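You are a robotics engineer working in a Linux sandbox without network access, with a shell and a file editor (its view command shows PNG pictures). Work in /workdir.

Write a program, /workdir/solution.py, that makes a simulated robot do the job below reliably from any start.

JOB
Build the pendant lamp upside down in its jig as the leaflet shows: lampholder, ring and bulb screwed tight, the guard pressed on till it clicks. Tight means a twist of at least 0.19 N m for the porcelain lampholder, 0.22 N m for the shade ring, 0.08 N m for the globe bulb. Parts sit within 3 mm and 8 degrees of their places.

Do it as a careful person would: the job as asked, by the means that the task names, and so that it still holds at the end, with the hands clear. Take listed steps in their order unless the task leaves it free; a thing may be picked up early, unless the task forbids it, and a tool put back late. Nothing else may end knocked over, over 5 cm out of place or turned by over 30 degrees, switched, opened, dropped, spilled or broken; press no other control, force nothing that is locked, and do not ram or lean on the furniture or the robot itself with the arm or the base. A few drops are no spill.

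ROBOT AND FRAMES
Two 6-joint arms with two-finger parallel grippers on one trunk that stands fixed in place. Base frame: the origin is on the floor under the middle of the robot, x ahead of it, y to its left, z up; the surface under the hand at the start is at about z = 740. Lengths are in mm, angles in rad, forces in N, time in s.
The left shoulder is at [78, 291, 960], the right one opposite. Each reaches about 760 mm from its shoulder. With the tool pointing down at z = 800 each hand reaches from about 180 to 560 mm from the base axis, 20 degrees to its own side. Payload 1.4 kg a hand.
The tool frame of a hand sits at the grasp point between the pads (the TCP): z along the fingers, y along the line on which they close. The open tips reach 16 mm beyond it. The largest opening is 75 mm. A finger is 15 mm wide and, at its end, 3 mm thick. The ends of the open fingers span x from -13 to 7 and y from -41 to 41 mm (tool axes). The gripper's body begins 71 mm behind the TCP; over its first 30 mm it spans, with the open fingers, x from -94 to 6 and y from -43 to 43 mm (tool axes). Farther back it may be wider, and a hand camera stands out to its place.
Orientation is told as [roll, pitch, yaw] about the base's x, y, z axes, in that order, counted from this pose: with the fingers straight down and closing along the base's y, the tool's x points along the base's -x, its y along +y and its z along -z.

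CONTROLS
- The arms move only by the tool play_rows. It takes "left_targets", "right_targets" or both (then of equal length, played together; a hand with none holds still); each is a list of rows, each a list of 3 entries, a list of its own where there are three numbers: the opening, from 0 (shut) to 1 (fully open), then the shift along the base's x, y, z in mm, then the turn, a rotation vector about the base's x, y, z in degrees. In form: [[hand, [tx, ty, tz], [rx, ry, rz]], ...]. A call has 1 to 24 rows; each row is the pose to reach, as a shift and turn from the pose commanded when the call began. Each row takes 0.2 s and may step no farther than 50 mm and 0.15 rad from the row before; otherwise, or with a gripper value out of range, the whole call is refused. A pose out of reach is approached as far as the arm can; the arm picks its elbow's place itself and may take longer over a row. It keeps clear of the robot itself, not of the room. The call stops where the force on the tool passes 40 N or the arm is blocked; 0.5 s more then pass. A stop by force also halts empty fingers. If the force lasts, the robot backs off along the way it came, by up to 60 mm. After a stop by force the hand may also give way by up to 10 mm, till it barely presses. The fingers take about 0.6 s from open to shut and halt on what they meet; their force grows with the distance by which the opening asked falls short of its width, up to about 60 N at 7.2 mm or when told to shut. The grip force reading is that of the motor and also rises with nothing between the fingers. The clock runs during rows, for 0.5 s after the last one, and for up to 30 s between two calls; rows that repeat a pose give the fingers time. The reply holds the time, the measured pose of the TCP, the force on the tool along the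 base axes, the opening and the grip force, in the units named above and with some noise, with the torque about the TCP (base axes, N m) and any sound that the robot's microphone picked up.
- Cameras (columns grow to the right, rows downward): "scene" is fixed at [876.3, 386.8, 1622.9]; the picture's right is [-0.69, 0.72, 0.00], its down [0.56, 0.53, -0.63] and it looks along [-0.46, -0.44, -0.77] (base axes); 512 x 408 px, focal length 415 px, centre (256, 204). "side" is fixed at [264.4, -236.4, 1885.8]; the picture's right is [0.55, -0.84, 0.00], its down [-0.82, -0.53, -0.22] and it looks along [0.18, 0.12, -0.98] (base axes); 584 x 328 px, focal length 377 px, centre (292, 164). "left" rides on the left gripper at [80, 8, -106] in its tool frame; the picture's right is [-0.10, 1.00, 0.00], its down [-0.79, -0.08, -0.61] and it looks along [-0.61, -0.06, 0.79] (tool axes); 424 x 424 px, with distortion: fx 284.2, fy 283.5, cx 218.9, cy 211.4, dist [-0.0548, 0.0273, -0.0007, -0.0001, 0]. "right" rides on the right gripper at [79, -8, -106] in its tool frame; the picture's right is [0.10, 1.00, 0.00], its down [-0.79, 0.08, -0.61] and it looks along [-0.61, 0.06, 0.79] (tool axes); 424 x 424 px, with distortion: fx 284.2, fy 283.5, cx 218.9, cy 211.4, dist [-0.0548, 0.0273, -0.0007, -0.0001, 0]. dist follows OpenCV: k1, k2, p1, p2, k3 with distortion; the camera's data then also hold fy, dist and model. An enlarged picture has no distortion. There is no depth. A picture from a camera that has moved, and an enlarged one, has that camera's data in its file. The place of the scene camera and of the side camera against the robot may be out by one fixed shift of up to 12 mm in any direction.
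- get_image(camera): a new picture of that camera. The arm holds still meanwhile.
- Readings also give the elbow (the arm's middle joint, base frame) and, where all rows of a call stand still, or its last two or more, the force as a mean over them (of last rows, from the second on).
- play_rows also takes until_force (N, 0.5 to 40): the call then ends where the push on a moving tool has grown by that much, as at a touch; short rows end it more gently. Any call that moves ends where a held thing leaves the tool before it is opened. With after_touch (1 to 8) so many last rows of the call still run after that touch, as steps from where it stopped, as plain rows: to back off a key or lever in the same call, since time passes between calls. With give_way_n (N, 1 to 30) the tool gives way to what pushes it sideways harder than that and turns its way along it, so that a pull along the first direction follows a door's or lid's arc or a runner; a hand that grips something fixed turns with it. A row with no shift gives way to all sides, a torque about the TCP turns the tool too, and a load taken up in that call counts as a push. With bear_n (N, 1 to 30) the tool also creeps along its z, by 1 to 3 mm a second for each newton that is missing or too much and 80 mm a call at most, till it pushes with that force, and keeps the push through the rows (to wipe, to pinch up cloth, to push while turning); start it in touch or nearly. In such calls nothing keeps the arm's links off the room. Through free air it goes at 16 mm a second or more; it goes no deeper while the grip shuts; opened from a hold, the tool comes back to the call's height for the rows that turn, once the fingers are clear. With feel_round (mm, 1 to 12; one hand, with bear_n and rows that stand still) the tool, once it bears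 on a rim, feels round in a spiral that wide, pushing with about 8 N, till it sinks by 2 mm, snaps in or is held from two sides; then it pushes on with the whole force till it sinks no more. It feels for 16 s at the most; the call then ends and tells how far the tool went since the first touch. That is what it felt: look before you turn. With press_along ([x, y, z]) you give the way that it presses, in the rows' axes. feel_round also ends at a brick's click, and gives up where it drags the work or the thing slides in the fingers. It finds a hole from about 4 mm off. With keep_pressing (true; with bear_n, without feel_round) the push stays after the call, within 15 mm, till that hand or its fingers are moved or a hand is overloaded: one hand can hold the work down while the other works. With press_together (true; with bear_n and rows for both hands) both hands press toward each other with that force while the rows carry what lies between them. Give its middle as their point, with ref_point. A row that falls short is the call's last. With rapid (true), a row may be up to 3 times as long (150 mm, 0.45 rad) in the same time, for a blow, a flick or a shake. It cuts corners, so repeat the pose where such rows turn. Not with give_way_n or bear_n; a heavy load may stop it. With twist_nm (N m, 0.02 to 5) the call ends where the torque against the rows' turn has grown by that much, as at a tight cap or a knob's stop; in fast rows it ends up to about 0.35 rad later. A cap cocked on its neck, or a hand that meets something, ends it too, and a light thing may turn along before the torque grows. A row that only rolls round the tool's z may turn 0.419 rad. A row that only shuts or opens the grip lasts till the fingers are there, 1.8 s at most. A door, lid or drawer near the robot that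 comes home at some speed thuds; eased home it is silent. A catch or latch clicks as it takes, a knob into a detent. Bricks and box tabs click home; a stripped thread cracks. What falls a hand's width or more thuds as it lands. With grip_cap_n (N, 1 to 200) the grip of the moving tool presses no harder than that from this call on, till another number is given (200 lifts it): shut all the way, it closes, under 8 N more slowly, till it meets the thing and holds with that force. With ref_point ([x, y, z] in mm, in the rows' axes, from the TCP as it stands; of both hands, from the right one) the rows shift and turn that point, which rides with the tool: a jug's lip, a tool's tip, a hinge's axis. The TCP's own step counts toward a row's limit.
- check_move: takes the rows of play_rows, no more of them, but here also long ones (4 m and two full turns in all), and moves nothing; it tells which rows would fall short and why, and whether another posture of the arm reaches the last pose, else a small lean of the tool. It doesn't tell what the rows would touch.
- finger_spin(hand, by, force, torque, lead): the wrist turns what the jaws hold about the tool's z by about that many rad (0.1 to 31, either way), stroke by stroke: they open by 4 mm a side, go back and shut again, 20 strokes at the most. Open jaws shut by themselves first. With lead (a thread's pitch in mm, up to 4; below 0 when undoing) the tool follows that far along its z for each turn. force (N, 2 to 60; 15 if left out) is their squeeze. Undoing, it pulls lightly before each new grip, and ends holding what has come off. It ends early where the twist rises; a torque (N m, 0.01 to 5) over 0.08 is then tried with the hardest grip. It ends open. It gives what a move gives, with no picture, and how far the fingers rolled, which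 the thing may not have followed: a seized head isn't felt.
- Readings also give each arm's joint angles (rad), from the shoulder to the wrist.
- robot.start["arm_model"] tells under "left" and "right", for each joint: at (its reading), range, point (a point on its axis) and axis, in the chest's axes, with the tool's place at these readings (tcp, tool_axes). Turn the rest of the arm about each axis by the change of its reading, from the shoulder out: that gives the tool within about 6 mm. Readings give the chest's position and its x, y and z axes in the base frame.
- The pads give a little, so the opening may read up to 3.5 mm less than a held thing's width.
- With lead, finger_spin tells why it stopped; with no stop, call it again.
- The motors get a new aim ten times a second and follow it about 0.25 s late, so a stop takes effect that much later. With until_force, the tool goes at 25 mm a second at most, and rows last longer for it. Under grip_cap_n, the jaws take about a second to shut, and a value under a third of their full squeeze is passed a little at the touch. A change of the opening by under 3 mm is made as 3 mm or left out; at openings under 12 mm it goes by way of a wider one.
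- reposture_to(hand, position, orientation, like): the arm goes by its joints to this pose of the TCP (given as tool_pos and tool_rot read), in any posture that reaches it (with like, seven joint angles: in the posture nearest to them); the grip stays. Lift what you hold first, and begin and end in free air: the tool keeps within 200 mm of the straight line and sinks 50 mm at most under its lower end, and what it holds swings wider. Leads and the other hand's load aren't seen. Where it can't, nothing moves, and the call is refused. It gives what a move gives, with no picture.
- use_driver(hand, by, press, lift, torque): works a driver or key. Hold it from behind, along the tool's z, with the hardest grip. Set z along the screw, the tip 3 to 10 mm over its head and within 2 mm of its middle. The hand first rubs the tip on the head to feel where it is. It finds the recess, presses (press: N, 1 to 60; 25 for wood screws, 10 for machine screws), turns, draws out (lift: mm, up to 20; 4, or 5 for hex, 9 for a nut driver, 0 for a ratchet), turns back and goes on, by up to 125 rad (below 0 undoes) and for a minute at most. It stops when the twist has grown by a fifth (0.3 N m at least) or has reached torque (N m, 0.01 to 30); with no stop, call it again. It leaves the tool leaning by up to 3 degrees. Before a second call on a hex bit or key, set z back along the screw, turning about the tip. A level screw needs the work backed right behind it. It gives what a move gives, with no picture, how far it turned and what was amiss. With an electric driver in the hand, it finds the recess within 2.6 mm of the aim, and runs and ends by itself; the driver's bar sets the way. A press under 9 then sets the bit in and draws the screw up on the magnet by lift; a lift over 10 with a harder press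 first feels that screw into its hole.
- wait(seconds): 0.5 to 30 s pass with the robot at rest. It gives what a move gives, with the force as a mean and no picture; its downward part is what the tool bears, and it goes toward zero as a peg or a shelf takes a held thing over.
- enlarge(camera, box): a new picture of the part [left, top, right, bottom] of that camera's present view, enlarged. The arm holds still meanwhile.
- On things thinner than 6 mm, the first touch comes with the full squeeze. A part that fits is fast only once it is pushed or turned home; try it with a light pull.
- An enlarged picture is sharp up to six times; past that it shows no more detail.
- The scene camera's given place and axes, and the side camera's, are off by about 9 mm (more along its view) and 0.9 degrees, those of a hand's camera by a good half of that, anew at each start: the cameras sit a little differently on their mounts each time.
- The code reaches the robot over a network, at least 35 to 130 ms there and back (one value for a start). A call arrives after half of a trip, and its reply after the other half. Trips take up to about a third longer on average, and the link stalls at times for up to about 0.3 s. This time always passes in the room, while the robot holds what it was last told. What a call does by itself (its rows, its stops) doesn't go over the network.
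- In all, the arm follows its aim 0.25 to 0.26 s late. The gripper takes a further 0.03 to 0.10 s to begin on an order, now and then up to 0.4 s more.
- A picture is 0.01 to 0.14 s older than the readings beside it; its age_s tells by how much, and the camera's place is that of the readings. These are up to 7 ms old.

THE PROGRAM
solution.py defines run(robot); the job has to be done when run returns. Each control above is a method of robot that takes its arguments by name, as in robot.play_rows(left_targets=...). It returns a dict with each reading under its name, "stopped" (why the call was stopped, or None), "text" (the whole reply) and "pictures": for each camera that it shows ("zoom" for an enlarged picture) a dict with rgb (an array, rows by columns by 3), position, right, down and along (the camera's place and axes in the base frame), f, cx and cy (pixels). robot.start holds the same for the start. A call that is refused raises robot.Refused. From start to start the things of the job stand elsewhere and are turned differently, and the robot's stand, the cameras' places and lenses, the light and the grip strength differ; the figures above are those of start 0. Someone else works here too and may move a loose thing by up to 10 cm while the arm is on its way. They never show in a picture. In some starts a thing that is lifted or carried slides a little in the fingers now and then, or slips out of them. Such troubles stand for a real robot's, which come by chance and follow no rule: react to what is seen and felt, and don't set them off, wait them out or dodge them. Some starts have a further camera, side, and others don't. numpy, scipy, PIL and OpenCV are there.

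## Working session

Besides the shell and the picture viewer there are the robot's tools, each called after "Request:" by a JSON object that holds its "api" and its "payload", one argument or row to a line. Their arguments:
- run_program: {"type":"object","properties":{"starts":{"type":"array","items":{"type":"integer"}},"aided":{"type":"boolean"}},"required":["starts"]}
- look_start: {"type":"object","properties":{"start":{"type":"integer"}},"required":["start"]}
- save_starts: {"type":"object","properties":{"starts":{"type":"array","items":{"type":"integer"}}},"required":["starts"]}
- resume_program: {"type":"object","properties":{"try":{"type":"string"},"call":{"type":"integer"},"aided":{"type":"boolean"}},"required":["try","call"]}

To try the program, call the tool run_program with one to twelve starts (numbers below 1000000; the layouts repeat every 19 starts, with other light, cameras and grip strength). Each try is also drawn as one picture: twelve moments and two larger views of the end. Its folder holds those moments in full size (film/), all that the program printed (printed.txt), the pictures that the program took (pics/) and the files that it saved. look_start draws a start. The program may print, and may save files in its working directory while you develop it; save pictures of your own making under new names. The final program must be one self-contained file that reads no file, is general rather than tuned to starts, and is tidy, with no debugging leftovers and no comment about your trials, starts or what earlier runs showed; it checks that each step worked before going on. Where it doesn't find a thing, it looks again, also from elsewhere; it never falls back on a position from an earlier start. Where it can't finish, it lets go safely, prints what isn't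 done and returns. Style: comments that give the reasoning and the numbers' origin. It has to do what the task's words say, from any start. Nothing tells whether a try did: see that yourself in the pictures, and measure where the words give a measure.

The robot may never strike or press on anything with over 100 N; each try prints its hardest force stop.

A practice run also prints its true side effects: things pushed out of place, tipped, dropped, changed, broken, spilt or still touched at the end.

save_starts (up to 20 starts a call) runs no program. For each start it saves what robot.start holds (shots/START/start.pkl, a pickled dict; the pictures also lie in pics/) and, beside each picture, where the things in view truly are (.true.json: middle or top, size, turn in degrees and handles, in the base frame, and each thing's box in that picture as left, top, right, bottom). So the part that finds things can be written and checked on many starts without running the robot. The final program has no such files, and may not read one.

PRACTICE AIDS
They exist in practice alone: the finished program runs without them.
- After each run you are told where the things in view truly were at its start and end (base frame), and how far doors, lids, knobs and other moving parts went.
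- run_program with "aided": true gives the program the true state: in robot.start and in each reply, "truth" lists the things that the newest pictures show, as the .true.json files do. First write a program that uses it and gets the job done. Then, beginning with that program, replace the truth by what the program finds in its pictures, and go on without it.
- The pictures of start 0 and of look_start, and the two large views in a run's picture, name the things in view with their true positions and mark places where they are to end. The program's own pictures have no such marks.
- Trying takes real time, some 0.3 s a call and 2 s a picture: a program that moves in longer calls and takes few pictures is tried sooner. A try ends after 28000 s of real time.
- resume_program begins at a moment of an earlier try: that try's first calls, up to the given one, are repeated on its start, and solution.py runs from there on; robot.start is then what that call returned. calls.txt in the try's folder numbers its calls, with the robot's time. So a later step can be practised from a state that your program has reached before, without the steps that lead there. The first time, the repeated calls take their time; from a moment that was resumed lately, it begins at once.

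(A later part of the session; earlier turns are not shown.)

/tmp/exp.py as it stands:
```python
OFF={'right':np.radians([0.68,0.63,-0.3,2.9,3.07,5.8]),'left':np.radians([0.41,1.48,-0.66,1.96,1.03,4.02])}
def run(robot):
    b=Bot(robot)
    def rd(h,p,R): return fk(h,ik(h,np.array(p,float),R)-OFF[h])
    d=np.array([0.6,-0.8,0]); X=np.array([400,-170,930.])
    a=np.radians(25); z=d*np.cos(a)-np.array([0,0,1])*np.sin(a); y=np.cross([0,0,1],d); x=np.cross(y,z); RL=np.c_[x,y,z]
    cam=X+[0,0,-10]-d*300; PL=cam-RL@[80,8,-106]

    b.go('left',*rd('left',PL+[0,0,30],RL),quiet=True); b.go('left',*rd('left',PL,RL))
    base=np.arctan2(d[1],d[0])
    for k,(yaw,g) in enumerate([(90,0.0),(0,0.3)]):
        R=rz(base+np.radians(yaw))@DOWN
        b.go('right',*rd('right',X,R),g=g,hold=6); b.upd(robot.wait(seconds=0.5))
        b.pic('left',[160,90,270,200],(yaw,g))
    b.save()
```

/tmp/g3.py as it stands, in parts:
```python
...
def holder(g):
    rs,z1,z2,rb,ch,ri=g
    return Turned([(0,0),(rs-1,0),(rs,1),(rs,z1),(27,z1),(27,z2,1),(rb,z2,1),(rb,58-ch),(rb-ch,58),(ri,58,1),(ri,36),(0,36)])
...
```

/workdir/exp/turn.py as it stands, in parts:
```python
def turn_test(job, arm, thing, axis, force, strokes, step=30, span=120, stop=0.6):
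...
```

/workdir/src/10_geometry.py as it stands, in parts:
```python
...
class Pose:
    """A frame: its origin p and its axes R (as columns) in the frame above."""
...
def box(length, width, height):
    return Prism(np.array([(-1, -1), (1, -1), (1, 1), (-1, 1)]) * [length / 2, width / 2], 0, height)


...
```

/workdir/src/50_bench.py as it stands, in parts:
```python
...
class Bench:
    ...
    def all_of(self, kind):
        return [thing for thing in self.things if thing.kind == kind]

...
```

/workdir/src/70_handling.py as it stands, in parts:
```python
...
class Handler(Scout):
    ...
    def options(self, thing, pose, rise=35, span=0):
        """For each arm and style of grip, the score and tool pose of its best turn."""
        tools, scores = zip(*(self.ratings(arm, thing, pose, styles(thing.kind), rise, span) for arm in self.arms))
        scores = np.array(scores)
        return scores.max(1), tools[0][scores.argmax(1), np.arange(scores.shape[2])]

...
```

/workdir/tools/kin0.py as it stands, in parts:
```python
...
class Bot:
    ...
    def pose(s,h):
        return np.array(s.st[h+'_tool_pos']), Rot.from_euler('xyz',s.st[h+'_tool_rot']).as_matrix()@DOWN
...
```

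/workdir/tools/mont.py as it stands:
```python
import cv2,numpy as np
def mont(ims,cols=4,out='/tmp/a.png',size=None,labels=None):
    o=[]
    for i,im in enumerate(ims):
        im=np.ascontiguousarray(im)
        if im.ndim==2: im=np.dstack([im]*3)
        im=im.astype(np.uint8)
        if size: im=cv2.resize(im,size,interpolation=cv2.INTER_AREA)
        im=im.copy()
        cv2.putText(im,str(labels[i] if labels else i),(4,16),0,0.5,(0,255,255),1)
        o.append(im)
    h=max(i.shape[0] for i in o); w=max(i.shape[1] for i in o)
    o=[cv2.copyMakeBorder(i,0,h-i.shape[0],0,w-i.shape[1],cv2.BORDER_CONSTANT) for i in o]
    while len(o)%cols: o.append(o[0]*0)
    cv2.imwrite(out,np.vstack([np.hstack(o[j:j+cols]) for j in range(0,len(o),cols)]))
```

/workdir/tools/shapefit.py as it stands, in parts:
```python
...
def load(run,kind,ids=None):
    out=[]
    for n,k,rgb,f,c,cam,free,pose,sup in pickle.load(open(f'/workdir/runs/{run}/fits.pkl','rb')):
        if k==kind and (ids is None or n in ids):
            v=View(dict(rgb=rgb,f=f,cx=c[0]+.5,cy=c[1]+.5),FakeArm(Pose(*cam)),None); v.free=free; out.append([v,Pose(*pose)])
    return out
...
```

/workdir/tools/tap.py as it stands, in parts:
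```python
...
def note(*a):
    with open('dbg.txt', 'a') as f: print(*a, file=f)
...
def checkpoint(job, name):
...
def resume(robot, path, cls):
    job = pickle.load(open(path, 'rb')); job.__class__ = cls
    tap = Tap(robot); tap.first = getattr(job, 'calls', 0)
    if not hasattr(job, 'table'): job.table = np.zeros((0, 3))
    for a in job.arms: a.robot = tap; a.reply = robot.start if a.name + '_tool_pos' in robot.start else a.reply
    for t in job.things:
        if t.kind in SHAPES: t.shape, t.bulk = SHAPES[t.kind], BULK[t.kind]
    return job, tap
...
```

```bash
cd /workdir && cat src/50_bench.py src/60_finding.py
```

```text
# ---------------------------------------------------------------------------
# The bench: what stands where, and how a hand gets past it
# ---------------------------------------------------------------------------

# Postures as Arm.posture takes them. Parked, a hand is clear of all that the other can
# reach. The high postures, over any part of the table, are what routes lift toward.
PARKED = (55, 260, 1020, 8)
HIGH_POSTURES = ((300, 1030, 12), (420, 1050, 25), (540, 1020, 40))


class Bench:
    def __init__(self, robot):
        self.arms = [Arm(robot, "left"), Arm(robot, "right")]
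        # The beam that carries the arms overhangs the table in places.
        self.things = [Thing("beam", Pose([40, 0, 803]), box(244, 864, 59))]
        self.things += [Thing("shoulder", Pose(arm.base - UP * 100), Turned([(0, 0), (55, 0), (55, 150), (0, 150)]))
                        for arm in self.arms]
        # Till the table has been looked over, the hands stay above the tallest part.
        self.floor = TABLE + 100

    def all_of(self, kind):
        return [thing for thing in self.things if thing.kind == kind]

    def gap(self, points, skip=()):
        """Each point's distance from the nearest thing."""
        gap = np.full(points.shape[:-1], np.inf)
        for thing in self.things:
            if thing not in skip:
                near = np.abs(points - thing.middle).max(-1) < thing.size + Turned.PAD
                distance = thing.bulk.distance(thing.pose.into(points[near]))
                gap[near] = np.minimum(gap[near], np.where(distance < Turned.PAD - 1, distance, np.inf))
        return gap

    def clearance(self, arm, q, opening=None, skip=(), floor_weight=1.0):
        """The least gap round the arm at each q. Without an opening it is taken as it
        is now, with what it holds."""
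        centres, radii = arm.balls(q, arm.reads("width") if opening is None else opening)
        if arm.held and opening is None:
            load = (arm.frames(q)[2] * arm.hold).out(arm.held.bulk.skin)
            centres, radii = np.concatenate([centres, load], -2), np.r_[radii, np.zeros(load.shape[-2])]
            skip = (*skip, arm.held)
        return np.minimum(self.gap(centres, skip) - radii, (centres[..., 2] - radii - self.floor) * floor_weight).min(-1)

    def route(self, arm, goal):
        """Corners of a short way to the joint angles goal. Away from its ends it keeps
        25 mm from all things and 100 mm over the table, where a thing may have been moved."""
        def lifts(q):
            tops = [np.r_[q[0], arm.posture(0, *high)[1:5], q[5]] for high in HIGH_POSTURES]
            return [q] + [q + part * (top - q) for top in tops for part in (0.2, 0.4, 0.7, 1.0)]

        ends = np.array([arm.q, goal])
        room, places = self.clearance(arm, ends, floor_weight=0.25), arm.frames(ends)[2].p
        known = {}

        def is_clear(a, b, widen):
            key = (a.tobytes(), b.tobytes(), widen)
            if key not in known:
                path = np.linspace(a, b, int(np.abs(b - a).max() / 0.03) + 2)
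                away = norm(arm.frames(path)[2].p[:, None] - places, axis=-1)
                need = np.minimum((room + widen * away).min(1), 25) - 2
                known[key] = np.all(self.clearance(arm, path, floor_weight=0.25) > need)
            return known[key]

        ways = sorted(([ends[0], a, b, goal] for a, b in product(lifts(ends[0]), lifts(goal))),
                      key=lambda way: norm(np.diff(way, axis=0), axis=1).sum())
        for widen, way in product((0.15, 0.05, 0.0), ways):
            if all(is_clear(way[i], way[i + 1], widen) for i in (0, 2, 1)):
                return way[1:]
        raise Setback(f"the {arm.name} arm has no clear way")

    def park(self, arm):
        goal = arm.posture(*PARKED)
        if np.abs(arm.q - goal).max() > 0.05:
            arm.follow(self.route(arm, goal))

    def go(self, arm, goal):
        for other in self.arms:
            if other is not arm:
                self.park(other)
        arm.follow(self.route(arm, goal))

    def viewpoints(self, arm, point, distance, skip=(), leans=(15, 30, 45)):
        """Joint angles at which the camera has a clear sight of a point, the handiest first.

        The picture is free of the fingers about a line 19 degrees off the tool's z.
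        """
        lean, heading, roll, far = np.array(list(product(leans, range(0, 360, 20), range(0, 360, 20), (1, 1.3, 1.7)))).T
        R = rot_z(heading * RAD) @ rot_y(-lean * RAD) @ DOWN @ rot_z(roll * RAD)
        eye = Pose(point - R[..., 2] * (distance * far)[:, None], R)
        q = arm.solve(eye * Pose(arm.eye().p, rot_y(-19 * RAD)).inv())
        cost = 4 * far + np.abs(lean - 30) / 20 + np.abs(q[:, 4:]).sum(1) - 3 * np.minimum(arm.leeway(q), 0.4)
        ok = np.nonzero(arm.leeway(q) > 0.05)[0]
        ok = ok[np.argsort(cost[ok])]
        ok = ok[self.clearance(arm, q[ok]) > 20]
        sight = np.linspace(eye.p[ok], point, 12, axis=1)[:, :10]
        return q[ok[self.gap(sight, skip).min(1) > 20]]

# ---------------------------------------------------------------------------
# Finding the things, and learning from them how the arms' readings err
# ---------------------------------------------------------------------------

# Three bands of postures, whose pictures together cover an arm's whole reach.
NEAR, MID, FAR = (230, 1000, -3), (350, 1020, 8), (420, 1050, 26)
SWEEP = ((95, NEAR), (55, MID), (40, FAR), (0, FAR), (-40, FAR), (-48, MID), (-35, NEAR), (3, MID), (33, NEAR))

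# How large Arm.errors may be. The sheet gives 2 to 6 degrees at the tool, which come
# mostly from the wrist, and some 5 mm and half a degree for the camera's mount.
ERROR_SIZES = np.r_[np.array([1, 1, 1, 3, 3, 4]) * RAD, 8, 8, 6, 0.4 * RAD, 0.4 * RAD, 3, 3, 5, np.full(3, 0.6 * RAD)]

# A right outline lies on edges nearly all round, a wrong one on about half at the most.
GOOD = 0.72

Sighting = namedtuple("Sighting", "arm q thing pose weight")


def guesses(kind, spot):
    """The poses that a thing may have where its colour shows."""
    if kind == "jig":
        return [Pose(spot).spun(a) for a in range(0, 180, 15)]
    if kind == "block":  # the spot is one of its holes
        return [Pose(spot).spun(a) * Pose([50, 0, 0]) for a in range(0, 360, 12)]
    return [resting(kind, spot, lean, heading) for lean in LEANS.get(kind, (0,))
            for heading in (range(0, 360, 15) if lean % 180 else (0,))]


def has_colour(view, thing, pose):
    patch = PATCHES[thing.kind]
    points = circle(patch.radius, patch.height, 40)
    if thing.kind == "block":
        points = np.vstack([points + [x, 0, 0] for x in (-50, 50)])
    if thing.kind == "bulb":
        points += UP * 30
    uv = view.project(pose.out(points))
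    free = view.is_free(uv)
    return free.any() and sample(view.shows(patch.colour), uv)[free].mean() > 0.25


class Scout(Bench):
    def __init__(self, robot):
        super().__init__(robot)
        self.overview, self.sightings = [], []
        self.jig = self.builder = self.helper = None
        self.table = np.zeros((0, 3))

    def ready_arms(self, point):
        """The calibrated arms, the nearest to a point first."""
        return sorted((arm for arm in self.arms if arm.errors.any()), key=lambda arm: arm.range_of(point))

    def sweep(self, arm, offset=0):
        views = []
        for pan, band in SWEEP:
            self.go(arm, arm.posture(pan + offset, *band))
            views.append(arm.look())
        self.overview = [view for view in self.overview if view.arm is not arm] + views
        arm.wood = wood_tone(views)

    def fit(self, view, thing, poses, within, lean=3, depth=None):
        """The best fit of a thing in a view, from guesses up to some mm off; None if poor."""
        others = [(t.shape, t.pose) for t in self.things if t is not thing and t.kind != "leaflet"
                  and norm(t.middle - poses[0].p) < t.size + thing.size + 120]
        if thing.kind == "block":  # the bulb may stand in it
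            view.free[cv2.dilate(view.shows("white"), np.ones((7, 7))) > 0] = 0
        best = Fit(None, 0, 0, None)
        for pose in poses:
            fit = fit_pose([view], thing.shape, pose, [within, within, depth or 3 + within / 4, lean, lean, 10], within, others)
            if fit.support > best.support and fit.count > 40 and (depth or has_colour(view, thing, fit.pose)):
                best = fit
            if best.support > 0.93:
                break
        if best.support > 0.5 and not depth:
            best = fit_pose([view], thing.shape, best.pose, [5, 5, 5, lean, lean, 5], 0, others)
        debug("fit", view, thing, best)
        return best if best.support > GOOD else None

    def inspect(self, thing, poses, within, arms=None, tries=2):
        """Look for a thing from near, from more than one side if need be, and note its pose."""
        point = poses[0].out(UP * thing.shape.height / 2)
        skip = [t for t in self.things if norm(t.middle - point) < t.size or t is thing]
        for arm in arms or self.ready_arms(point):
            places = self.viewpoints(arm, point, 140 + 1.4 * thing.size, skip)
            for _ in range(tries):
                if not len(places):
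                    break
                self.go(arm, places[0])
                view = arm.look(point, 1.1 * thing.size + within)
                fit = self.fit(view, thing, poses, within)
                if fit:
                    thing.pose = fit.pose
                    return view, fit
                places = places[norm(arm.camera(places).p - view.camera.p, axis=1) > 100]
            if len(places):
                break
        return None

    def search(self, kind, spots, within=25, arms=None):
        """Inspect the spots that nothing known accounts for, till one is a thing of this kind."""
        for _, spot in spots:
            if any(self.claims(t, kind, spot) for t in self.things):
                continue
            thing = Thing(kind, Pose(spot))
            seen = self.inspect(thing, guesses(kind, spot), within, arms)
            if seen and not any(t.kind == kind and norm(t.middle - thing.middle) < 25 for t in self.things):
                self.things.append(thing)
                self.learn_from(thing, *seen)
                return thing
        return None

    def claims(self, thing, kind, spot):
        if thing.kind not in PATCHES:  # the leaflet, or the robot with all behind its beam
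            return thing.shape.distance(thing.pose.into([max(spot[0], 40), spot[1], TABLE + 90])) < 5
        return PATCHES[thing.kind].colour == PATCHES[kind].colour and norm((thing.middle - spot)[:2]) < thing.shape.radius + 8

    def learn_from(self, thing, view, fit):
        """Add a sighting of a thing that stands upright on the table, and adjust to it."""
        if thing.kind == "bulb" or thing.pose.axis[2] < 0.98:
            return
        # Beside the fit's own scatter: the joints' play, and a depth that is judged by size.
        depth = 0.005 * (thing.middle - view.camera.p)
        scatter = fit.covariance + np.diag([0.4, 0.4, 0.4, 0.3 * RAD, 0.3 * RAD, 0.3 * RAD]) ** 2
        scatter[:3, :3] += np.outer(depth, depth)
        weight = np.linalg.inv(np.linalg.cholesky(scatter))
        self.sightings.append(Sighting(view.arm, view.q, thing, view.camera.inv() * fit.pose, weight))
        self.adjust()

    def adjust(self):
        """Find the arms' errors and the things' places that explain all sightings best."""
        things = list({s.thing: None for s in self.sightings})
        groups = [(arm, [s for s in self.sightings if s.arm is arm]) for arm in self.arms]
        groups = [(arm, np.array([s.q for s in own]), [things.index(s.thing) for s in own],
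                   Pose([s.pose.p for s in own], [s.pose.R for s in own]), np.array([s.weight for s in own]))
                  for arm, own in groups if own]
        middles, n = np.array([UP * t.shape.height / 2 for t in things]), 17 * len(groups)

        def places(x):
            x, y, heading = x[n:].reshape(-1, 3).T
            return Pose(np.c_[x, y, np.full(len(x), TABLE)], rot_z(heading / 100))

        def misfit(x):
            misses = [x[:n]]
            for (arm, q, which, seen, weight), errors in zip(groups, x[:n].reshape(-1, 17)):
                arm.errors = errors * ERROR_SIZES
                found, place = arm.camera(q) * seen, places(x)[which]
                miss = np.c_[found.p + rotate(found.R, middles[which]) - place.p - middles[which],
                             vector_of(found.R @ place.inv().R)]
                misses.append(rotate(weight, miss).ravel())
            return np.concatenate(misses)

        x = np.concatenate([group[0].errors / ERROR_SIZES for group in groups]
                           + [[*t.pose.p[:2], 100 * np.arctan2(t.pose.R[1, 0], t.pose.R[0, 0])] for t in things])
        x = least_squares(misfit, x, loss="soft_l1", f_scale=2.0, ftol=1e-4).x
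        debug("adjust", self, misfit(x)[n:])
        misfit(x)
        for thing, pose in zip(things, places(x)):
            thing.pose = pose
        for view in self.overview:
            view.camera = view.arm.camera(view.q)

    def calibrate(self, arm, thing):
        """Look at a thing in ten postures that differ as much as they can."""
        used = [s.q for s in self.sightings if s.arm is arm] or [arm.q]
        for _ in range(16):
            if sum(s.arm is arm and s.thing is thing for s in self.sightings) >= 10:
                return
            places = np.vstack([self.viewpoints(arm, thing.middle, 200, [thing], [lean]) for lean in (10, 25, 38, 50)])
            places = places[arm.range_of(arm.frames(places)[2].p) < arm.range_of(thing.middle) + 40]
            used.append(places[norm((places[:, None] - used) * [2, 1, 1, 1.5, 1.5, 0.6], axis=-1).min(1).argmax()])
            self.go(arm, used[-1])
            within = (65, 50, 40, 30, 20)[min(sum(s.arm is arm for s in self.sightings), 4)]
            view = arm.look(thing.middle, thing.size + within)
            poses = [thing.pose.spun(a).shifted(UP * z) for z in (0, -15, 15) for a in (0, -5, 5)]
            fit = self.fit(view, thing, poses, within, lean=5)
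            if fit:
                self.learn_from(thing, view, fit)
        raise Setback(f"the {arm.name} camera doesn't see the {thing.kind} well enough")

    def spots(self, kind, count=6):
        return likely_spots([view for view in self.overview if view.arm.errors.any()], PATCHES[kind], count)

    def mark_leaflet(self):
        """Fence off the leaflet: the large white area nearest the jig that isn't the shade.
        Laid flat, it covers the table from its foot on, away from the cameras."""
        shown, free = np.zeros((2,) + MAP.shape[:2])
        shades = self.spots("shade", 1)
        for view in self.overview:
            if view.arm.errors.any():
                white, seen = lay_flat(view, "white", 0)
                at_rim = MAP + (view.camera.p - MAP) * SHAPES["shade"].height / (view.camera.p[2] - TABLE)
                for _, spot in shades:
                    white *= norm((at_rim - spot)[..., :2], axis=-1) > 125
                shown, free = shown + white, free + seen
        white = cv2.morphologyEx(np.uint8(shown > 0.5 * free), cv2.MORPH_CLOSE, np.ones((7, 7)))
        labels, n = ndimage.label(cv2.morphologyEx(white, cv2.MORPH_OPEN, np.ones((9, 9))))
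        areas = [MAP[labels == k] for k in range(1, n + 1) if np.sum(labels == k) * CELL ** 2 > 15000]
        if areas:
            area = min(areas, key=lambda a: norm(a - self.jig.middle, axis=1).min())
            hull = cv2.convexHull((area - area.mean(0))[:, :2].astype(np.float32))
            fence = Thing("leaflet", Pose(area.mean(0)), Prism(cv2.approxPolyDP(hull, 6, True)[:, 0], 0, 280))
            self.things = [t for t in self.things if t.kind != "leaflet"] + [fence]

    def look_over(self):
        """Find everything, and calibrate one arm on the jig and the other on the block."""
        for offset in (0, 18):
            for arm in self.arms:
                self.sweep(arm, offset)
            # The views don't agree yet, so each is searched on its own.
            spots = [spot for view in self.overview for spot in likely_spots([view], PATCHES["jig"], 1)]
            for spot in sorted(spots, key=lambda s: -s[0])[:5]:
                self.builder, self.helper = sorted(self.arms, key=lambda arm: arm.range_of(spot[1]))
                self.jig = self.search("jig", [spot], 70, [self.builder])
                if self.jig:
                    break
            if self.jig:
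                break
        else:
            raise Setback("the jig isn't to be seen")
        self.calibrate(self.builder, self.jig)
        self.mark_leaflet()
        block = self.search("block", self.spots("block"))
        self.calibrate(self.helper, block or self.jig)
        self.mark_leaflet()
        for kind in ("shade", "guard", "cup", "bulb", "lampholder", "ring", "gasket", "gasket"):
            self.search(kind, self.spots(kind))
        self.floor = TABLE
```

```bash
cd /workdir && cat src/70_handling.py tools/tap.py tools/build.sh exp/turn.py exp/e8.py
```

```text
# ---------------------------------------------------------------------------
# Handling: which hand takes a part how, and by way of where
# ---------------------------------------------------------------------------

# A part is taken at a height along its axis, across its middle or by its wall at some
# radius, with a point (tool x, z) of the pads. The fingers may be pitched from its axis,
# which gives reach; the pitches are listed with the handiest first.
Grip = namedtuple("Grip", "height radius pad width force pitches")
GRIPS = {
    "cup": Grip(42, 0, (-1, 2), 54, 40, (20, 30, 10, 40, 50, 60, 0, 75, 90, -15, -30, -60, -90)),
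    "lampholder": Grip(42, 0, (0, 4), 40, 30, (20, 30, 10, 40, 50, 60, 0, 75, 100, -15, -30, -60, -100)),
    "gasket": Grip(5, 24.4, (3, 13), 7, 10, (10, 0, 18, 30, 45)),
    "shade": Grip(66, 99, (-1, 4), 4, 60, (20, 10, 30, 0, 40, 48, 56)),
    "ring": Grip(9, 0, (2, 11), 55, 30, (10, 15, 0, 20, 30, 45)),
    "bulb": Grip(62.5, 0, (-2, 2), 47, 15, (25, 15, 35, 45, 55, 5, 68, 80, -15, -30, -55, -80)),
    "guard": Grip(56, 0, (1, 9), 25, 60, (30, 20, 40, 10, 0, 50)),
}
TURNS = np.arange(0, 360, 10)
HOVER = 70.0  # from this far off the camera sees a part whole, between the open fingers


def styles(kind):
    """The tool's poses in a part's frame, but for a turn about its axis."""
    grip = GRIPS[kind]
    pitch, side = np.array(list(product(grip.pitches, sorted({-grip.radius, grip.radius})))).T
    return Pose(np.c_[0 * side, side, 0 * side + grip.height], rot_y(-pitch * RAD) @ DOWN) * Pose([-grip.pad[0], 0, -grip.pad[1]])


def opening_for(kind):
    return min(GRIPS[kind].width + 22, OPEN)


def backed_off(tool, by):
    """Fingers come and go half way between straight up and along themselves."""
    return tool.shifted(unit(UP - tool.axis) * by)


def turns_of(pose):
    """The turns of a part about its axis that may serve: any if it stands; if it lies,
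    those that leave its y level, as the fingers close along that."""
    if pose.axis[2] > 0.95:
        return pose.spun(TURNS)
    x, y, z = pose.axis
    return Pose(pose.p, rot_z(np.arctan2(y, x)) @ rot_y(np.arccos(z))).spun([0, 180])


class Handler(Scout):
    def rate(self, arm, tools, opening, rise=35):
        """How well (up to 1; not at all from 0 down) the open hand gets to each tool pose,
        and has the reach to lift a part from it."""
        way = [tools, backed_off(tools, 20), backed_off(tools, HOVER), tools.shifted(UP * rise)]
        q = np.array([arm.solve(tool) for tool in way])
        score = np.minimum(arm.leeway(q).min(0) - 0.03, 0.4) / 0.4
        ok = score > 0
        gap = self.clearance(arm, q[:3, ok], opening, floor_weight=10) - [[0], [1], [8]]
        score[ok] = np.minimum(score[ok], gap.min(0) / 5)
        return score

    def ratings(self, arm, thing, pose, holds, rise=35, span=0):
        """The tool poses for a thing at a pose, by turn and by hold (the tool's pose in the
        thing's frame), and their scores. With a span the hand must also be able to turn
        the thing clockwise by so many degrees."""
        thing.pose, kept = pose, thing.pose
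        tools = turns_of(pose)[:, None] * holds
        scores = self.rate(arm, tools, opening_for(thing.kind), rise)
        thing.pose = kept
        return tools, np.min([np.roll(scores, k, 0) for k in range(span // 10 + 1)], 0)

    def options(self, thing, pose, rise=35, span=0):
        """For each arm and style of grip, the score and tool pose of its best turn."""
        tools, scores = zip(*(self.ratings(arm, thing, pose, styles(thing.kind), rise, span) for arm in self.arms))
        scores = np.array(scores)
        return scores.max(1), tools[0][scores.argmax(1), np.arange(scores.shape[2])]

    def stages(self, thing):
        """Poses in which a part may be put down on the way. The table surely covers
        what lies between the things on it."""
        feet = np.vstack([t.pose.out(circle(0.5 * t.shape.radius, 0, 8)) for t in self.things if t.kind in PATCHES] + [self.table])
        self.table = np.c_[cv2.convexHull(feet[:, :2].astype(np.float32))[:, 0]] @ np.eye(2, 3) + UP * TABLE
        spots = MAP[::12, ::12].reshape(-1, 3)
        spots = spots[Prism(self.table, 0, 2 * TABLE).distance(spots) < 0]
        room = np.stack([circle(r, z, 16) for r in np.linspace(0, thing.size, 4) for z in (5, 35, 70)]).reshape(-1, 3)
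        spots = spots[self.gap(spots[:, None] + room, [thing]).min(1) > 18]
        lean = LEANS.get(thing.kind, (0,))[0]
        poses = [resting(thing.kind, spot) for spot in spots if thing.kind != "bulb"]
        if thing.pose.axis[2] < 0.95 or lean:
            lean = lean or LEANS[thing.kind][1]
            poses += [resting(thing.kind, spot, lean, heading) for spot in spots[::3] for heading in range(0, 360, 45)]
        return poses

    def next_hop(self, thing, goal):
        """The arm, its tool pose and the place to take a part to next, on the cheapest way to
        where goal (scores by arm and style) is met. The place is None for the goal itself."""
        awkward = np.linspace(0, 0.5, goal.shape[1])

        def hop(a, b):
            score = np.minimum(a, b)
            return np.where(score > 0, 2 - np.minimum(score, 1) + awkward, np.inf)

        here, tools = self.options(thing, thing.pose)
        cost, place = hop(here, goal), None
        if not np.isfinite(cost).any():
            poses = self.stages(thing)
            scores = np.array([self.options(thing, pose)[0] for pose in poses]).reshape((-1,) + goal.shape)
            remaining = hop(scores, goal).min((1, 2))
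            between = hop(scores[:, None], scores).min((2, 3))
            for _ in range(2):
                remaining = np.minimum(remaining, (between + remaining).min(1))
            costs = hop(here, scores) + remaining[:, None, None]
            if not np.isfinite(costs).any():
                raise Setback(f"no hand can take the {thing.kind} where it has to go")
            best = costs.min((1, 2)).argmin()
            cost, place = costs[best], poses[best]
        a, style = np.unravel_index(cost.argmin(), cost.shape)
        debug("hop", thing.kind, self.arms[a].name, GRIPS[thing.kind].pitches[style // (1 + (GRIPS[thing.kind].radius > 0))], cost.min(), place and (place.p, place.axis))
        return self.arms[a], tools[a, style], place

    def refit(self, arm, thing, within=12):
        """Look at a resting thing from where the arm is, and note its pose. Whether it was there."""
        fit = self.fit(arm.look(thing.middle, thing.size + within), thing, [thing.pose], within, lean=1, depth=1)
        if fit:
            thing.pose = fit.pose
        return fit is not None

    def check_hold(self, arm, within=6, lean=5):
        """See how the held part sits in the fingers."""
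        thing = arm.held
        view = arm.look(thing.middle, thing.size + within)
        tool = arm.tool
        sags = [thing.pose.turned(rot_of(unit(np.cross(UP, thing.middle - tool.p)) * a * RAD), tool.p) for a in (0, 4, 8, 12)]
        fit = self.fit(view, thing, sags if thing.kind == "shade" else sags[:1], within, lean, depth=2)
        if not fit:
            raise Setback(f"the {thing.kind} isn't in the fingers as it should be")
        debug("hold", thing.kind, (arm.tool.inv() * fit.pose).out(UP * GRIPS[thing.kind].height), arm.hold.out(UP * GRIPS[thing.kind].height), arm.hold.R.T @ (arm.tool.inv() * fit.pose).axis / RAD)
        thing.pose, arm.hold = fit.pose, arm.tool.inv() * fit.pose

    def take(self, thing, arm, tool):
        """Grip a part with the tool at about this pose."""
        grip = GRIPS[thing.kind]
        arm.opening = opening_for(thing.kind)
        self.go(arm, arm.solve(backed_off(tool, HOVER)))
        for heights in ((30,), (18, 8, 0)):
            middle, axis = thing.middle, thing.pose.axis
            if not self.refit(arm, thing):
                raise Setback(f"the {thing.kind} isn't where it was")
            tool = tool.turned(swing(axis, thing.pose.axis), middle).shifted(thing.middle - middle)
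            if any(arm.glide(backed_off(tool, height), step=8) for height in heights):
                raise Setback(f"the fingers met something on their way to the {thing.kind}")
        width = arm.set_jaws(0, grip.force)
        debug("grip", thing.kind, width, arm.reads("finger_force"), arm.tool.p - tool.p)
        if not max(grip.width - 5, 0.3) < width < grip.width + 3:
            raise Setback(f"the fingers closed to {width:.0f} mm on the {thing.kind}")
        arm.held, arm.hold = thing, arm.tool.inv() * thing.pose

    def lift(self, arm, by=35):
        if arm.glide(arm.tool.shifted(UP * by), step=8):
            raise Setback(f"the {arm.held.kind} can't be lifted")
        self.check_hold(arm)

    def bring(self, arm, pose, height, span=0):
        """Carry the held part to some height over a pose, turned as suits the arm best."""
        tools, scores = self.ratings(arm, arm.held, pose, arm.hold.inv(), height, span)
        debug("bring", scores.max(), scores.argmax())
        self.go(arm, arm.solve(tools[scores.argmax(), 0].shifted(UP * height)))
        self.check_hold(arm)

    def align(self, arm, pose, height):
        """Set the held part's axis on that of a pose, some height above it."""
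        held = arm.held.pose
        arm.glide(arm.tool.turned(swing(held.axis, pose.axis), held.p).shifted(pose.p + UP * height - held.p), step=6)

    def let_go(self, arm):
        thing, arm.held = arm.held, None
        arm.set_jaws(opening_for(thing.kind))
        arm.glide(backed_off(arm.tool, HOVER), step=8)

    def set_down(self, arm, pose):
        self.bring(arm, pose, 35)
        self.align(arm, pose, 4)
        arm.glide(arm.tool, rest=4, bear_n=3, press_along=[0, 0, -1])
        debug("set down", arm.held.pose.p - pose.p, arm.reads("contact_force"))
        self.let_go(arm)

    def fetch(self, thing, pose, rise, span=0, steepest=60):
        """Get a part into the builder's hand, gripped so that it can put it at a pose."""
        goal = self.options(thing, pose, rise, span)[0]
        goal[self.arms.index(self.helper)] = 0
        goal[:, angle_between(styles(thing.kind).axis, -UP) > steepest + 1] = 0
        for _ in range(5):
            arm, tool, place = self.next_hop(thing, goal)
            self.take(thing, arm, tool)
            self.lift(arm)
            if place is None:
                return arm
            self.set_down(arm, place)
        raise Setback(f"the {thing.kind} gets no nearer")


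# ---- development harness (not part of the final program) ----
import pickle, time
np.set_printoptions(precision=2, suppress=True, linewidth=200)
class Tap:
    def __init__(s, robot): s.r = robot; s.start = robot.start; s.Refused = robot.Refused; s.log = [("start", {}, robot.start)]; s.first = 0
    def __getattr__(s, name):
        if name.startswith('_'): raise AttributeError(name)
        def call(**kw):
            r = getattr(s.r, name)(**kw); s.log.append((name, kw, r)); return r
        return call
    def save(s): pickle.dump(s.log, open('log.pkl', 'wb')); pickle.dump(FITS, open('fits.pkl', 'wb'))
LOG = []; FITS = []
COUNT = [0]
def note(*a):
    with open('dbg.txt', 'a') as f: print(*a, file=f)
def debug(what, *a):
    if what == 'fit':
        view, thing, fit = a[:3]; COUNT[0] += 1
        note(f'fit#{COUNT[0]}', view.arm.name, thing.kind, round(fit.support, 2), int(fit.count), *([] if fit.pose is None else [fit.pose.p, fit.pose.axis * 57.3]))
        im = np.clip(view.rgb[..., ::-1] * 1.2, 0, 255).astype(np.uint8).copy(); im[view.free == 0] = im[view.free == 0] * 0.7 + np.array([60, 0, 0])
        if fit.pose is not None:
            for u in view.project(outline(view, thing.shape, fit.pose, *a[3:])[0]).round().astype(int):
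                if 0 <= u[0] < im.shape[1] and 0 <= u[1] < im.shape[0]: im[u[1], u[0]] = (0, 255, 0)
        cv2.putText(im, f'{thing.kind} {fit.support:.2f}', (60, 16), 0, 0.5, (0, 255, 255), 1)
        cv2.imwrite(f'fit{COUNT[0]:03d}.jpg', im, [1, 92])
        if fit.pose is not None: FITS.append((COUNT[0], thing.kind, view.rgb.astype(np.uint8), view.f, view.centre, (view.camera.p, view.camera.R), view.free, (fit.pose.p, fit.pose.R), fit.support))
    elif what == 'adjust':
        LOG.append(a[1].reshape(-1, 6))
    else: note(what, *a)
def report(job):
    for a in job.arms: note(a.name, 'dq', a.errors[:6] / RAD, 'B', a.errors[6:9], a.errors[9:11] / RAD, 'cam', a.errors[11:14], a.errors[14:] / RAD)
    for t in job.things[3:]: note(' ', t.kind, t.middle, t.pose.axis)
    if LOG: note('residual rms', np.sqrt((LOG[-1] ** 2).mean(0)), 'max', np.abs(LOG[-1]).max(0))
def checkpoint(job, name):
    robot = job.arms[0].robot
    for a in job.arms: a.robot = None
    views, job.overview = job.overview, []
    job.calls = len(robot.log) - 1 + robot.first
    state = pickle.dumps(job)
    job.overview = views
    for a in job.arms: a.robot = robot
    open(f'state_{name}.pkl', 'wb').write(state); note('CHECKPOINT', name, 'after call', len(robot.log) - 1 + getattr(robot, 'first', 0))
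import sys as _sys, types as _types
def register():
    m = _types.ModuleType('lamp'); m.__dict__.update(globals()); _sys.modules['lamp'] = m
    for v in list(globals().values()):
        if isinstance(v, type) and v.__module__ in ('<run_path>', '__main__', 'builtins') and v.__name__[0].isupper() and v.__name__ in ('Pose Turned Prism Group Thing View Arm Bench Scout Sighting Fit Handler Job Grasp Grip Style Patch').split(): v.__module__ = 'lamp'
register()
def resume(robot, path, cls):
    job = pickle.load(open(path, 'rb')); job.__class__ = cls
    tap = Tap(robot); tap.first = getattr(job, 'calls', 0)
    if not hasattr(job, 'table'): job.table = np.zeros((0, 3))
    for a in job.arms: a.robot = tap; a.reply = robot.start if a.name + '_tool_pos' in robot.start else a.reply
    for t in job.things:
        if t.kind in SHAPES: t.shape, t.bulk = SHAPES[t.kind], BULK[t.kind]
    return job, tap
def state(arm, tag=''):
    r = arm.reply; n = arm.name
    note(tag, 't', r['t'], 'tool', arm.tool.p, 'part', arm.held.pose.p if arm.held else '', 'F', arm.reads('contact_force'), 'Fm', np.array(r.get(n + '_mean force', [])), 'M', arm.reads('moment'), 'w', arm.reads('width'), arm.reads('finger_force'), 'stop', r['stopped'] and r['stopped'][8:70], extra(r))
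def extra(r):
    keys = ('t:', 'left_', 'right_', 'chest', 'right joints', 'left joints', 'stopped')
    return ' | '.join(l for l in r['text'].split('\n') if l.strip() and not l.startswith(keys))[:400]
def snap(arm, point, radius, tag):
    v = arm.look(point, radius); COUNT[0] += 1
    im = np.clip(v.rgb[..., ::-1] * 1.2, 0, 255).astype(np.uint8).copy(); cv2.putText(im, tag, (60, 16), 0, 0.5, (0, 255, 255), 1)
    cv2.imwrite(f'fit{COUNT[0]:03d}.jpg', im, [1, 92]); note(f'snap#{COUNT[0]}', tag); return v
def guarded(f):
    import traceback
    def run(robot):
        box = []
        try: f(robot, box)
        except Exception: note(traceback.format_exc()[-1500:]); print('EXC')
        for t in box: t.save()
    return run
#!/bin/bash
# build.sh            -> final program;  build.sh exp.py -> program + harness + experiment
cd /workdir
if [ -n "$1" ]; then cat src/[0-9]*.py tools/tap.py "$@" > solution.py; else cat src/[0-9]*.py | grep -v '^ *debug(' > solution.py; fi
python3 -m py_compile solution.py
def turn_test(job, arm, thing, axis, force, strokes, step=30, span=120, stop=0.6):
    total = 0
    for s in range(strokes):
        goal, tools = job.options(thing, thing.pose, 5, span)
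        a = job.arms.index(arm); style = (goal[a] - np.linspace(0, 0.5, goal.shape[1])).argmax(); tool = tools[a, style]
        if s == 0:
            note('style', GRIPS[thing.kind].pitches[style], goal[a]); job.go(arm, arm.solve(backed_off(tool, HOVER)))
        else:
            arm.play(arm.solve(arm.tool.turned(rot_z(np.linspace(0, span, 19)[1:] * RAD), axis)))
            tool = start.shifted(UP * (thing.pose.p[2] - z0))
        if s == 0: start, z0 = tool, thing.pose.p[2]; arm.glide(backed_off(tool, 20))
        arm.glide(tool); arm.glide(tool)
        if s % 3 == 0: job.refit(arm, thing, 4)
        arm.set_jaws(0, force); arm.held, arm.hold = thing, arm.tool.inv() * thing.pose; R0 = arm.tool.R
        line = f'{s} M0 {arm.reads("moment")[2]:.2f} |'
        for k in range(span // step):
            arm.play(arm.solve(arm.tool.turned(rot_z(-np.minimum(np.arange(1, 9) / 6, 1) * step * RAD), axis)))
            line += f' {vector_of(arm.tool.R @ R0.T)[2] / RAD:.0f}d {arm.reads("moment")[2]:.2f} {thing.pose.p - axis} {extra(arm.reply)};'
            if arm.reads("moment")[2] > stop: break
        note(line); arm.held = None
        if arm.reads("moment")[2] > stop: return
        arm.set_jaws(GRIPS[thing.kind].width + 12)
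def lower(job, arm, pose, heights):
    for h in heights:
        job.align(arm, pose, h); state(arm, f'h{h} {arm.held.pose.p - pose.p}')
def push(job, arm, gasket, holder):
    hold = Pose(UP * 7, rot_y(-12 * RAD) @ DOWN) * Pose([-6, 0, -16])
    tools = gasket.pose.spun(TURNS) * hold
    sc = job.rate(arm, tools.shifted(UP * 3), 46); tool = tools[sc.argmax()]; note(sc.max())
    arm.set_jaws(46); job.go(arm, arm.solve(tool.shifted(UP * 45)))
    for h in (34, 26, 18, 10, 4, -2):
        arm.glide(tool.shifted(UP * h)); state(arm, f'h{h} {arm.tool.p - tool.p}')
    arm.glide(tool.shifted(UP * 60)); job.refit(arm, gasket)
@guarded
def run(robot, box):
    job, tap = resume(robot, '/workdir/runs/023_start19/state_gasket_done.pkl', Handler); box.append(tap)
    np.set_printoptions(precision=1)
    arm = job.builder; holder = job.all_of('lampholder')[0]; shade = job.all_of('shade')[0]
    holder.pose = Pose([505.2, -222.5, 807])
    seat = Pose(holder.pose.p + UP * 27.5)
    job.fetch(shade, seat, 55, steepest=30)
    job.bring(arm, seat, 55)
    lower(job, arm, seat, (46, 39)); job.check_hold(arm); snap(arm, shade.pose.p, 50, 'above')
    lower(job, arm, seat, (32, 24, 16, 8, 0))
    job.let_go(arm); job.refit(arm, shade)
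    checkpoint(job, 'shade_done')
    gasket = job.all_of('gasket')[1]
    top = Pose(holder.pose.p + UP * 58)
    job.fetch(gasket, top.shifted(UP * 2), 35)
    job.bring(arm, top, 35)
    job.refit(arm, holder); top = Pose(holder.pose.out(UP * 58))
    lower(job, arm, top, (22, 14)); job.check_hold(arm); lower(job, arm, top, (7, -1))
    job.let_go(arm); snap(arm, top.p - UP * 20, 55, 'free')
    gasket.pose = Pose(top.p - UP * 28.5); push(job, arm, gasket, holder)
    checkpoint(job, 'gasket2_done')
    ring = job.all_of('ring')[0]
    job.fetch(ring, top.shifted(-UP * 3), 35, span=60)
    job.bring(arm, top, 35, span=60)
    job.refit(arm, holder); top = Pose(holder.pose.out(UP * 58))
    lower(job, arm, top, (22, 14)); job.check_hold(arm); checkpoint(job, 'ring_above'); lower(job, arm, top, (7, 0, -5, -10))
    job.let_go(arm); snap(arm, top.p - UP * 20, 55, 'free'); job.refit(arm, ring)
    checkpoint(job, 'ring_on')
```

```bash
cd /workdir
cat > exp/e9.py <<'EOF'
@guarded
def run(robot, box):
    job, tap = resume(robot, '/workdir/runs/024_start19/state_ring_on.pkl', Handler); box.append(tap)
    np.set_printoptions(precision=1)
    arm = job.builder; holder = job.all_of('lampholder')[0]; ring = job.all_of('ring')[0]
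    note(holder.pose.p, ring.pose.p, ring.pose.axis)
    ring.pose = Pose(ring.pose.p)
    for span in (60, 90, 120, 150, 180): note(span, job.options(ring, ring.pose, 5, span)[0][job.arms.index(arm)])
    turn_test(job, arm, ring, ring.pose.p * 1, 40, 10, span=120, stop=0.4)
    checkpoint(job, 'ring_turned')
EOF
tools/build.sh exp/turn.py exp/e9.py
```

```text
(no output)
```

Request:
{"api": "resume_program", "payload": {
  "try": "024_start19",
  "call": 414
}}

```text
start 19: the program ran to its end; ended at 986 s after 92 calls; force stops 0; side effects: lamp ring is still touched; picture: runs/025_start19/film.png
truly, at the start (base frame, mm): socket cup middle [639.0, -94.0, 770.0], turned 78.0 degrees; shade gasket middle [409.0, -232.0, 744.0], turned 119.0 degrees; dome shade middle [618.0, 181.0, 777.0], turned 174.0 degrees; shade gasket middle [363.0, -524.0, 744.0], turned -69.0 degrees; porcelain lampholder middle [445.0, 287.0, 769.0], turned 33.0 degrees; shade ring middle [354.0, -641.0, 747.0], turned -98.0 degrees; globe bulb middle [464.0, -32.0, 759.0], turned 37.0 degrees; wire guard middle [533.0, -555.0, 771.0], turned -175.0 degrees; parts block middle [355.0, 30.0, 755.0], turned -90.0 degrees
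truly, at the end (base frame, mm): socket cup middle [510.0, -220.0, 792.0], turned 24.0 degrees; shade gasket middle [510.0, -220.0, 831.0], turned 153.0 degrees; dome shade middle [510.0, -221.0, 873.0], turned 168.0 degrees; shade gasket middle [509.0, -221.0, 842.0], turned -76.0 degrees; porcelain lampholder middle [510.0, -220.0, 835.0], turned 21.0 degrees; shade ring middle [510.0, -220.0, 853.0], turned -70.0 degrees; globe bulb middle [464.0, -32.0, 759.0], turned 37.0 degrees; wire guard middle [533.0, -555.0, 771.0], turned -175.0 degrees; lamp leaflet middle [831.0, -209.0, 873.0], turned -94.0 degrees; parts block middle [355.0, 30.0, 755.0], turned -90.0 degrees; oak floor sample middle [350.0, 820.0, 748.0], turned -98.0 degrees
```

```bash
cd /workdir && ls runs | tail -2 && cat runs/025_start19/dbg.txt
```

```text
024_start19
025_start19
[ 505.4 -224.7  807.7] [ 506.8 -223.2  852.3] [0. 0. 1.]
60 [ 0.5  0.8 -0.3  1.   1.   1. ]
90 [ 0.4  0.6 -0.7  0.9  1.   1. ]
120 [ 0.3  0.5 -0.7  0.7  1.   1. ]
150 [ 0.1  0.2 -0.7  0.2  0.3  0.2]
180 [ 0.  -0.  -0.7 -0.1 -0.2 -0.8]
style 30 [ 0.3  0.5 -0.7  0.7  1.   1. ]
fit#1 right ring 0.97 227 [ 506.5 -221.   852.6] [ 0.1  0.2 57.3]
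0 M0 -0.01 | -29d 0.08 [1.1 2.6 0.2] ; -60d 0.05 [ 1.7  1.2 -0.2] ; -89d 0.01 [ 1.4 -0.9 -0.5] ; -120d 0.04 [ 0.4 -0.9 -0.5] ;
1 M0 0.01 | -29d 0.07 [ 0.2 -0.4 -0.9] ; -60d 0.09 [-0.5 -0.9 -1.1] ; -89d 0.07 [-1.3 -0.7 -1.2] ; -120d 0.00 [-2.3 -0.  -1.4] ;
2 M0 -0.06 | -29d 0.07 [-1.9  1.4 -1.9] ; -60d 0.05 [-1.3  1.5 -1.8] ; -90d 0.09 [-0.8  2.  -2.1] ; -120d 0.06 [-0.4  2.3 -2.3] ;
fit#2 right ring 0.91 187 [ 506.5 -221.9  849.3] [ 0.1  0.  57.3]
3 M0 -0.02 | -29d 0.07 [ 0.7  1.3 -3.2] ; -59d 0.10 [ 0.8  0.4 -3. ] ; -89d 0.07 [ 0.9  0.  -3.6] ; -120d 0.02 [-0.2 -0.2 -3.4] ;
4 M0 0.00 | -29d 0.07 [ 0.1  0.4 -3.4] ; -60d 0.08 [-0.2 -0.1 -3.9] ; -90d 0.06 [-0.4 -0.3 -3.9] ; -120d 0.01 [-1.5 -0.  -4.2] ;
5 M0 0.00 | -30d 0.07 [-1.   0.3 -4.5] ; -60d 0.06 [-0.5  0.6 -4.6] ; -89d 0.07 [-0.4  0.7 -4.7] ; -119d 0.08 [-0.7  0.7 -5. ] ;
fit#3 right ring 1.0 91 [ 506.4 -222.   847.6] [ 0.1 -0.4 57.3]
6 M0 0.01 | -29d 0.06 [ 0.8  1.6 -4.5] ; -59d 0.06 [ 1.4  0.5 -5.2] ; -89d 0.03 [ 0.8  0.1 -5.2] ; -120d 0.07 [-0.  -0.8 -5.3] ;
7 M0 -0.01 | -29d 0.06 [-0.5 -0.2 -5.4] ; -59d 0.04 [-0.4 -0.2 -5.8] ; -90d 0.10 [-0.9  0.3 -5.8] ; -120d 0.06 [-1.6  0.5 -5.8] ;
8 M0 -0.02 | -29d 0.08 [-0.8  2.1 -5.9] ; -59d 0.05 [ 0.2  1.1 -6.2] ; -89d 0.08 [ 0.7  0.7 -6.3] ; -119d 0.17 [ 0.5  0.8 -6.5] ;
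fit#4 right ring 0 0
9 M0 0.03 | -28d 0.32 [ 7.9  3.9 -6.2] ; -58d 0.41 [14.2  1.4 -2.8] ;
CHECKPOINT ring_turned after call 506
```

```bash
cd /workdir && python3 tools/fits.py 025_start19 1-4 2>&1 | tail -1; cat tools/fits.py; python3 - <<'EOF'
import pickle, numpy as np
np.set_printoptions(precision=2, suppress=True, linewidth=200)
log = pickle.load(open('runs/025_start19/log.pkl','rb'))
for name, kw, r in log[-14:]:
    if name=='play_rows': print(len(kw['right_targets']), np.array(r['right_tool_pos']), np.array(r['right_contact_force']), np.array(r['right_moment']), r['right_width'], r['right_finger_force'], r['stopped'])
print(log[-1][2]['text'])
EOF
```

```text
ValueError: max() iterable argument is empty
import sys,glob,cv2; sys.path.insert(0,'/workdir/tools')
from mont import mont
d=sys.argv[1]; I=[]
for a in sys.argv[2:]:
    I+=list(range(int(a.split('-')[0]),int(a.split('-')[-1])+1))
I=[i for i in I if glob.glob(f'{d}/fit{i:03d}.jpg')]
n=len(I); s=424 if n<=12 else 300
mont([cv2.imread(f'{d}/fit{i:03d}.jpg') for i in I],min(n,4 if n<=12 else 6),size=(s,s),labels=I)
3 [ 506.4 -224.3  869.8] [ 4.3  0.6 -0.1] [-0.02  0.04  0.01] 66.9 0.0 None
4 [ 507.3 -224.1  871.4] [-0.8  0.4  0.2] [-0.06 -0.03 -0.02] 53.8 34.8 None
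8 [ 506.3 -220.8  871.9] [-0.5 -0.5  0.2] [-0.02 -0.13  0.08] 53.8 34.3 None
8 [ 506.7 -219.3  871.6] [4.7 0.4 2. ] [-0.2   0.05  0.05] 53.8 34.7 None
8 [ 507.9 -217.1  870.9] [4.3 0.5 0.2] [-0.12  0.16  0.08] 53.8 34.0 None
8 [ 509.4 -215.3  869.7] [-0.1 -0.6  1.1] [ 0.18 -0.11  0.17] 53.8 34.0 None
4 [ 509.1 -215.6  868.9] [ 0.5  0.9 -0.5] [ 0.02  0.01 -0.01] 66.6 0.1 None
18 [ 508.6 -224.1  871.3] [-7.4  0.5 -0.4] [ 0.04 -0.02 -0.03] 66.6 0.0 None
3 [ 507.3 -224.3  870.1] [ 0.9 -0.1  0.2] [ 0.    0.02 -0.08] 66.6 0.0 None
3 [ 507.5 -223.6  870.2] [-2.8 -0.1  0.3] [-0.03  0.01 -0.04] 66.6 0.1 None
4 [ 507.  -224.3  869.2] [ 3.8 -0.7  0.8] [-0.02  0.14  0.03] 53.8 34.8 None
8 [ 512.1 -218.3  870.1] [ 6.6  1.  -0.3] [0.05 0.07 0.32] 53.8 34.1 None
8 [ 518.2 -217.4  873.5] [ 8.8  0.7 -3.3] [0.05 0.   0.41] 50.7 35.6 None
t: 986.2
left_tool_pos: [209.8, 514.0, 1020.9]
left_tool_rot: [0.0, -0.14, 0.958]
left_contact_force: [0.5, -0.4, 0.1]
left_mean force: [-0.11, 0.17, -0.22]
left_moment: [0.05, 0.01, -0.01]
left_width: 26.3
left_finger_force: 0.1
left_joint angles: [-0.96, 0.009, 0.0, 1.639, 1.354, 1.571, -0.002]
left_elbow: [72.9, 318.1, 1224.1]
right_tool_pos: [518.2, -217.4, 873.5]
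right_tool_rot: [0.044, -0.593, 0.157]
right_contact_force: [8.8, 0.7, -3.3]
right_mean force: [9.36, 0.46, -4.37]
right_moment: [0.05, 0.0, 0.41]
right_width: 50.7
right_finger_force: 35.6
right_joint angles: [0.164, 0.456, 0.0, 1.763, 0.332, 1.531, 0.005]
right_elbow: [194.0, -278.0, 1197.0]
right joints allow a turn about the tool's z of: [2.094, -2.094]
chest position: [0.3, 0.0, 960.1]
chest axes: [[1.0, 0.0, -0.0002], [0.0, 1.0, 0.0], [0.0002, 0.0, 1.0]]
```

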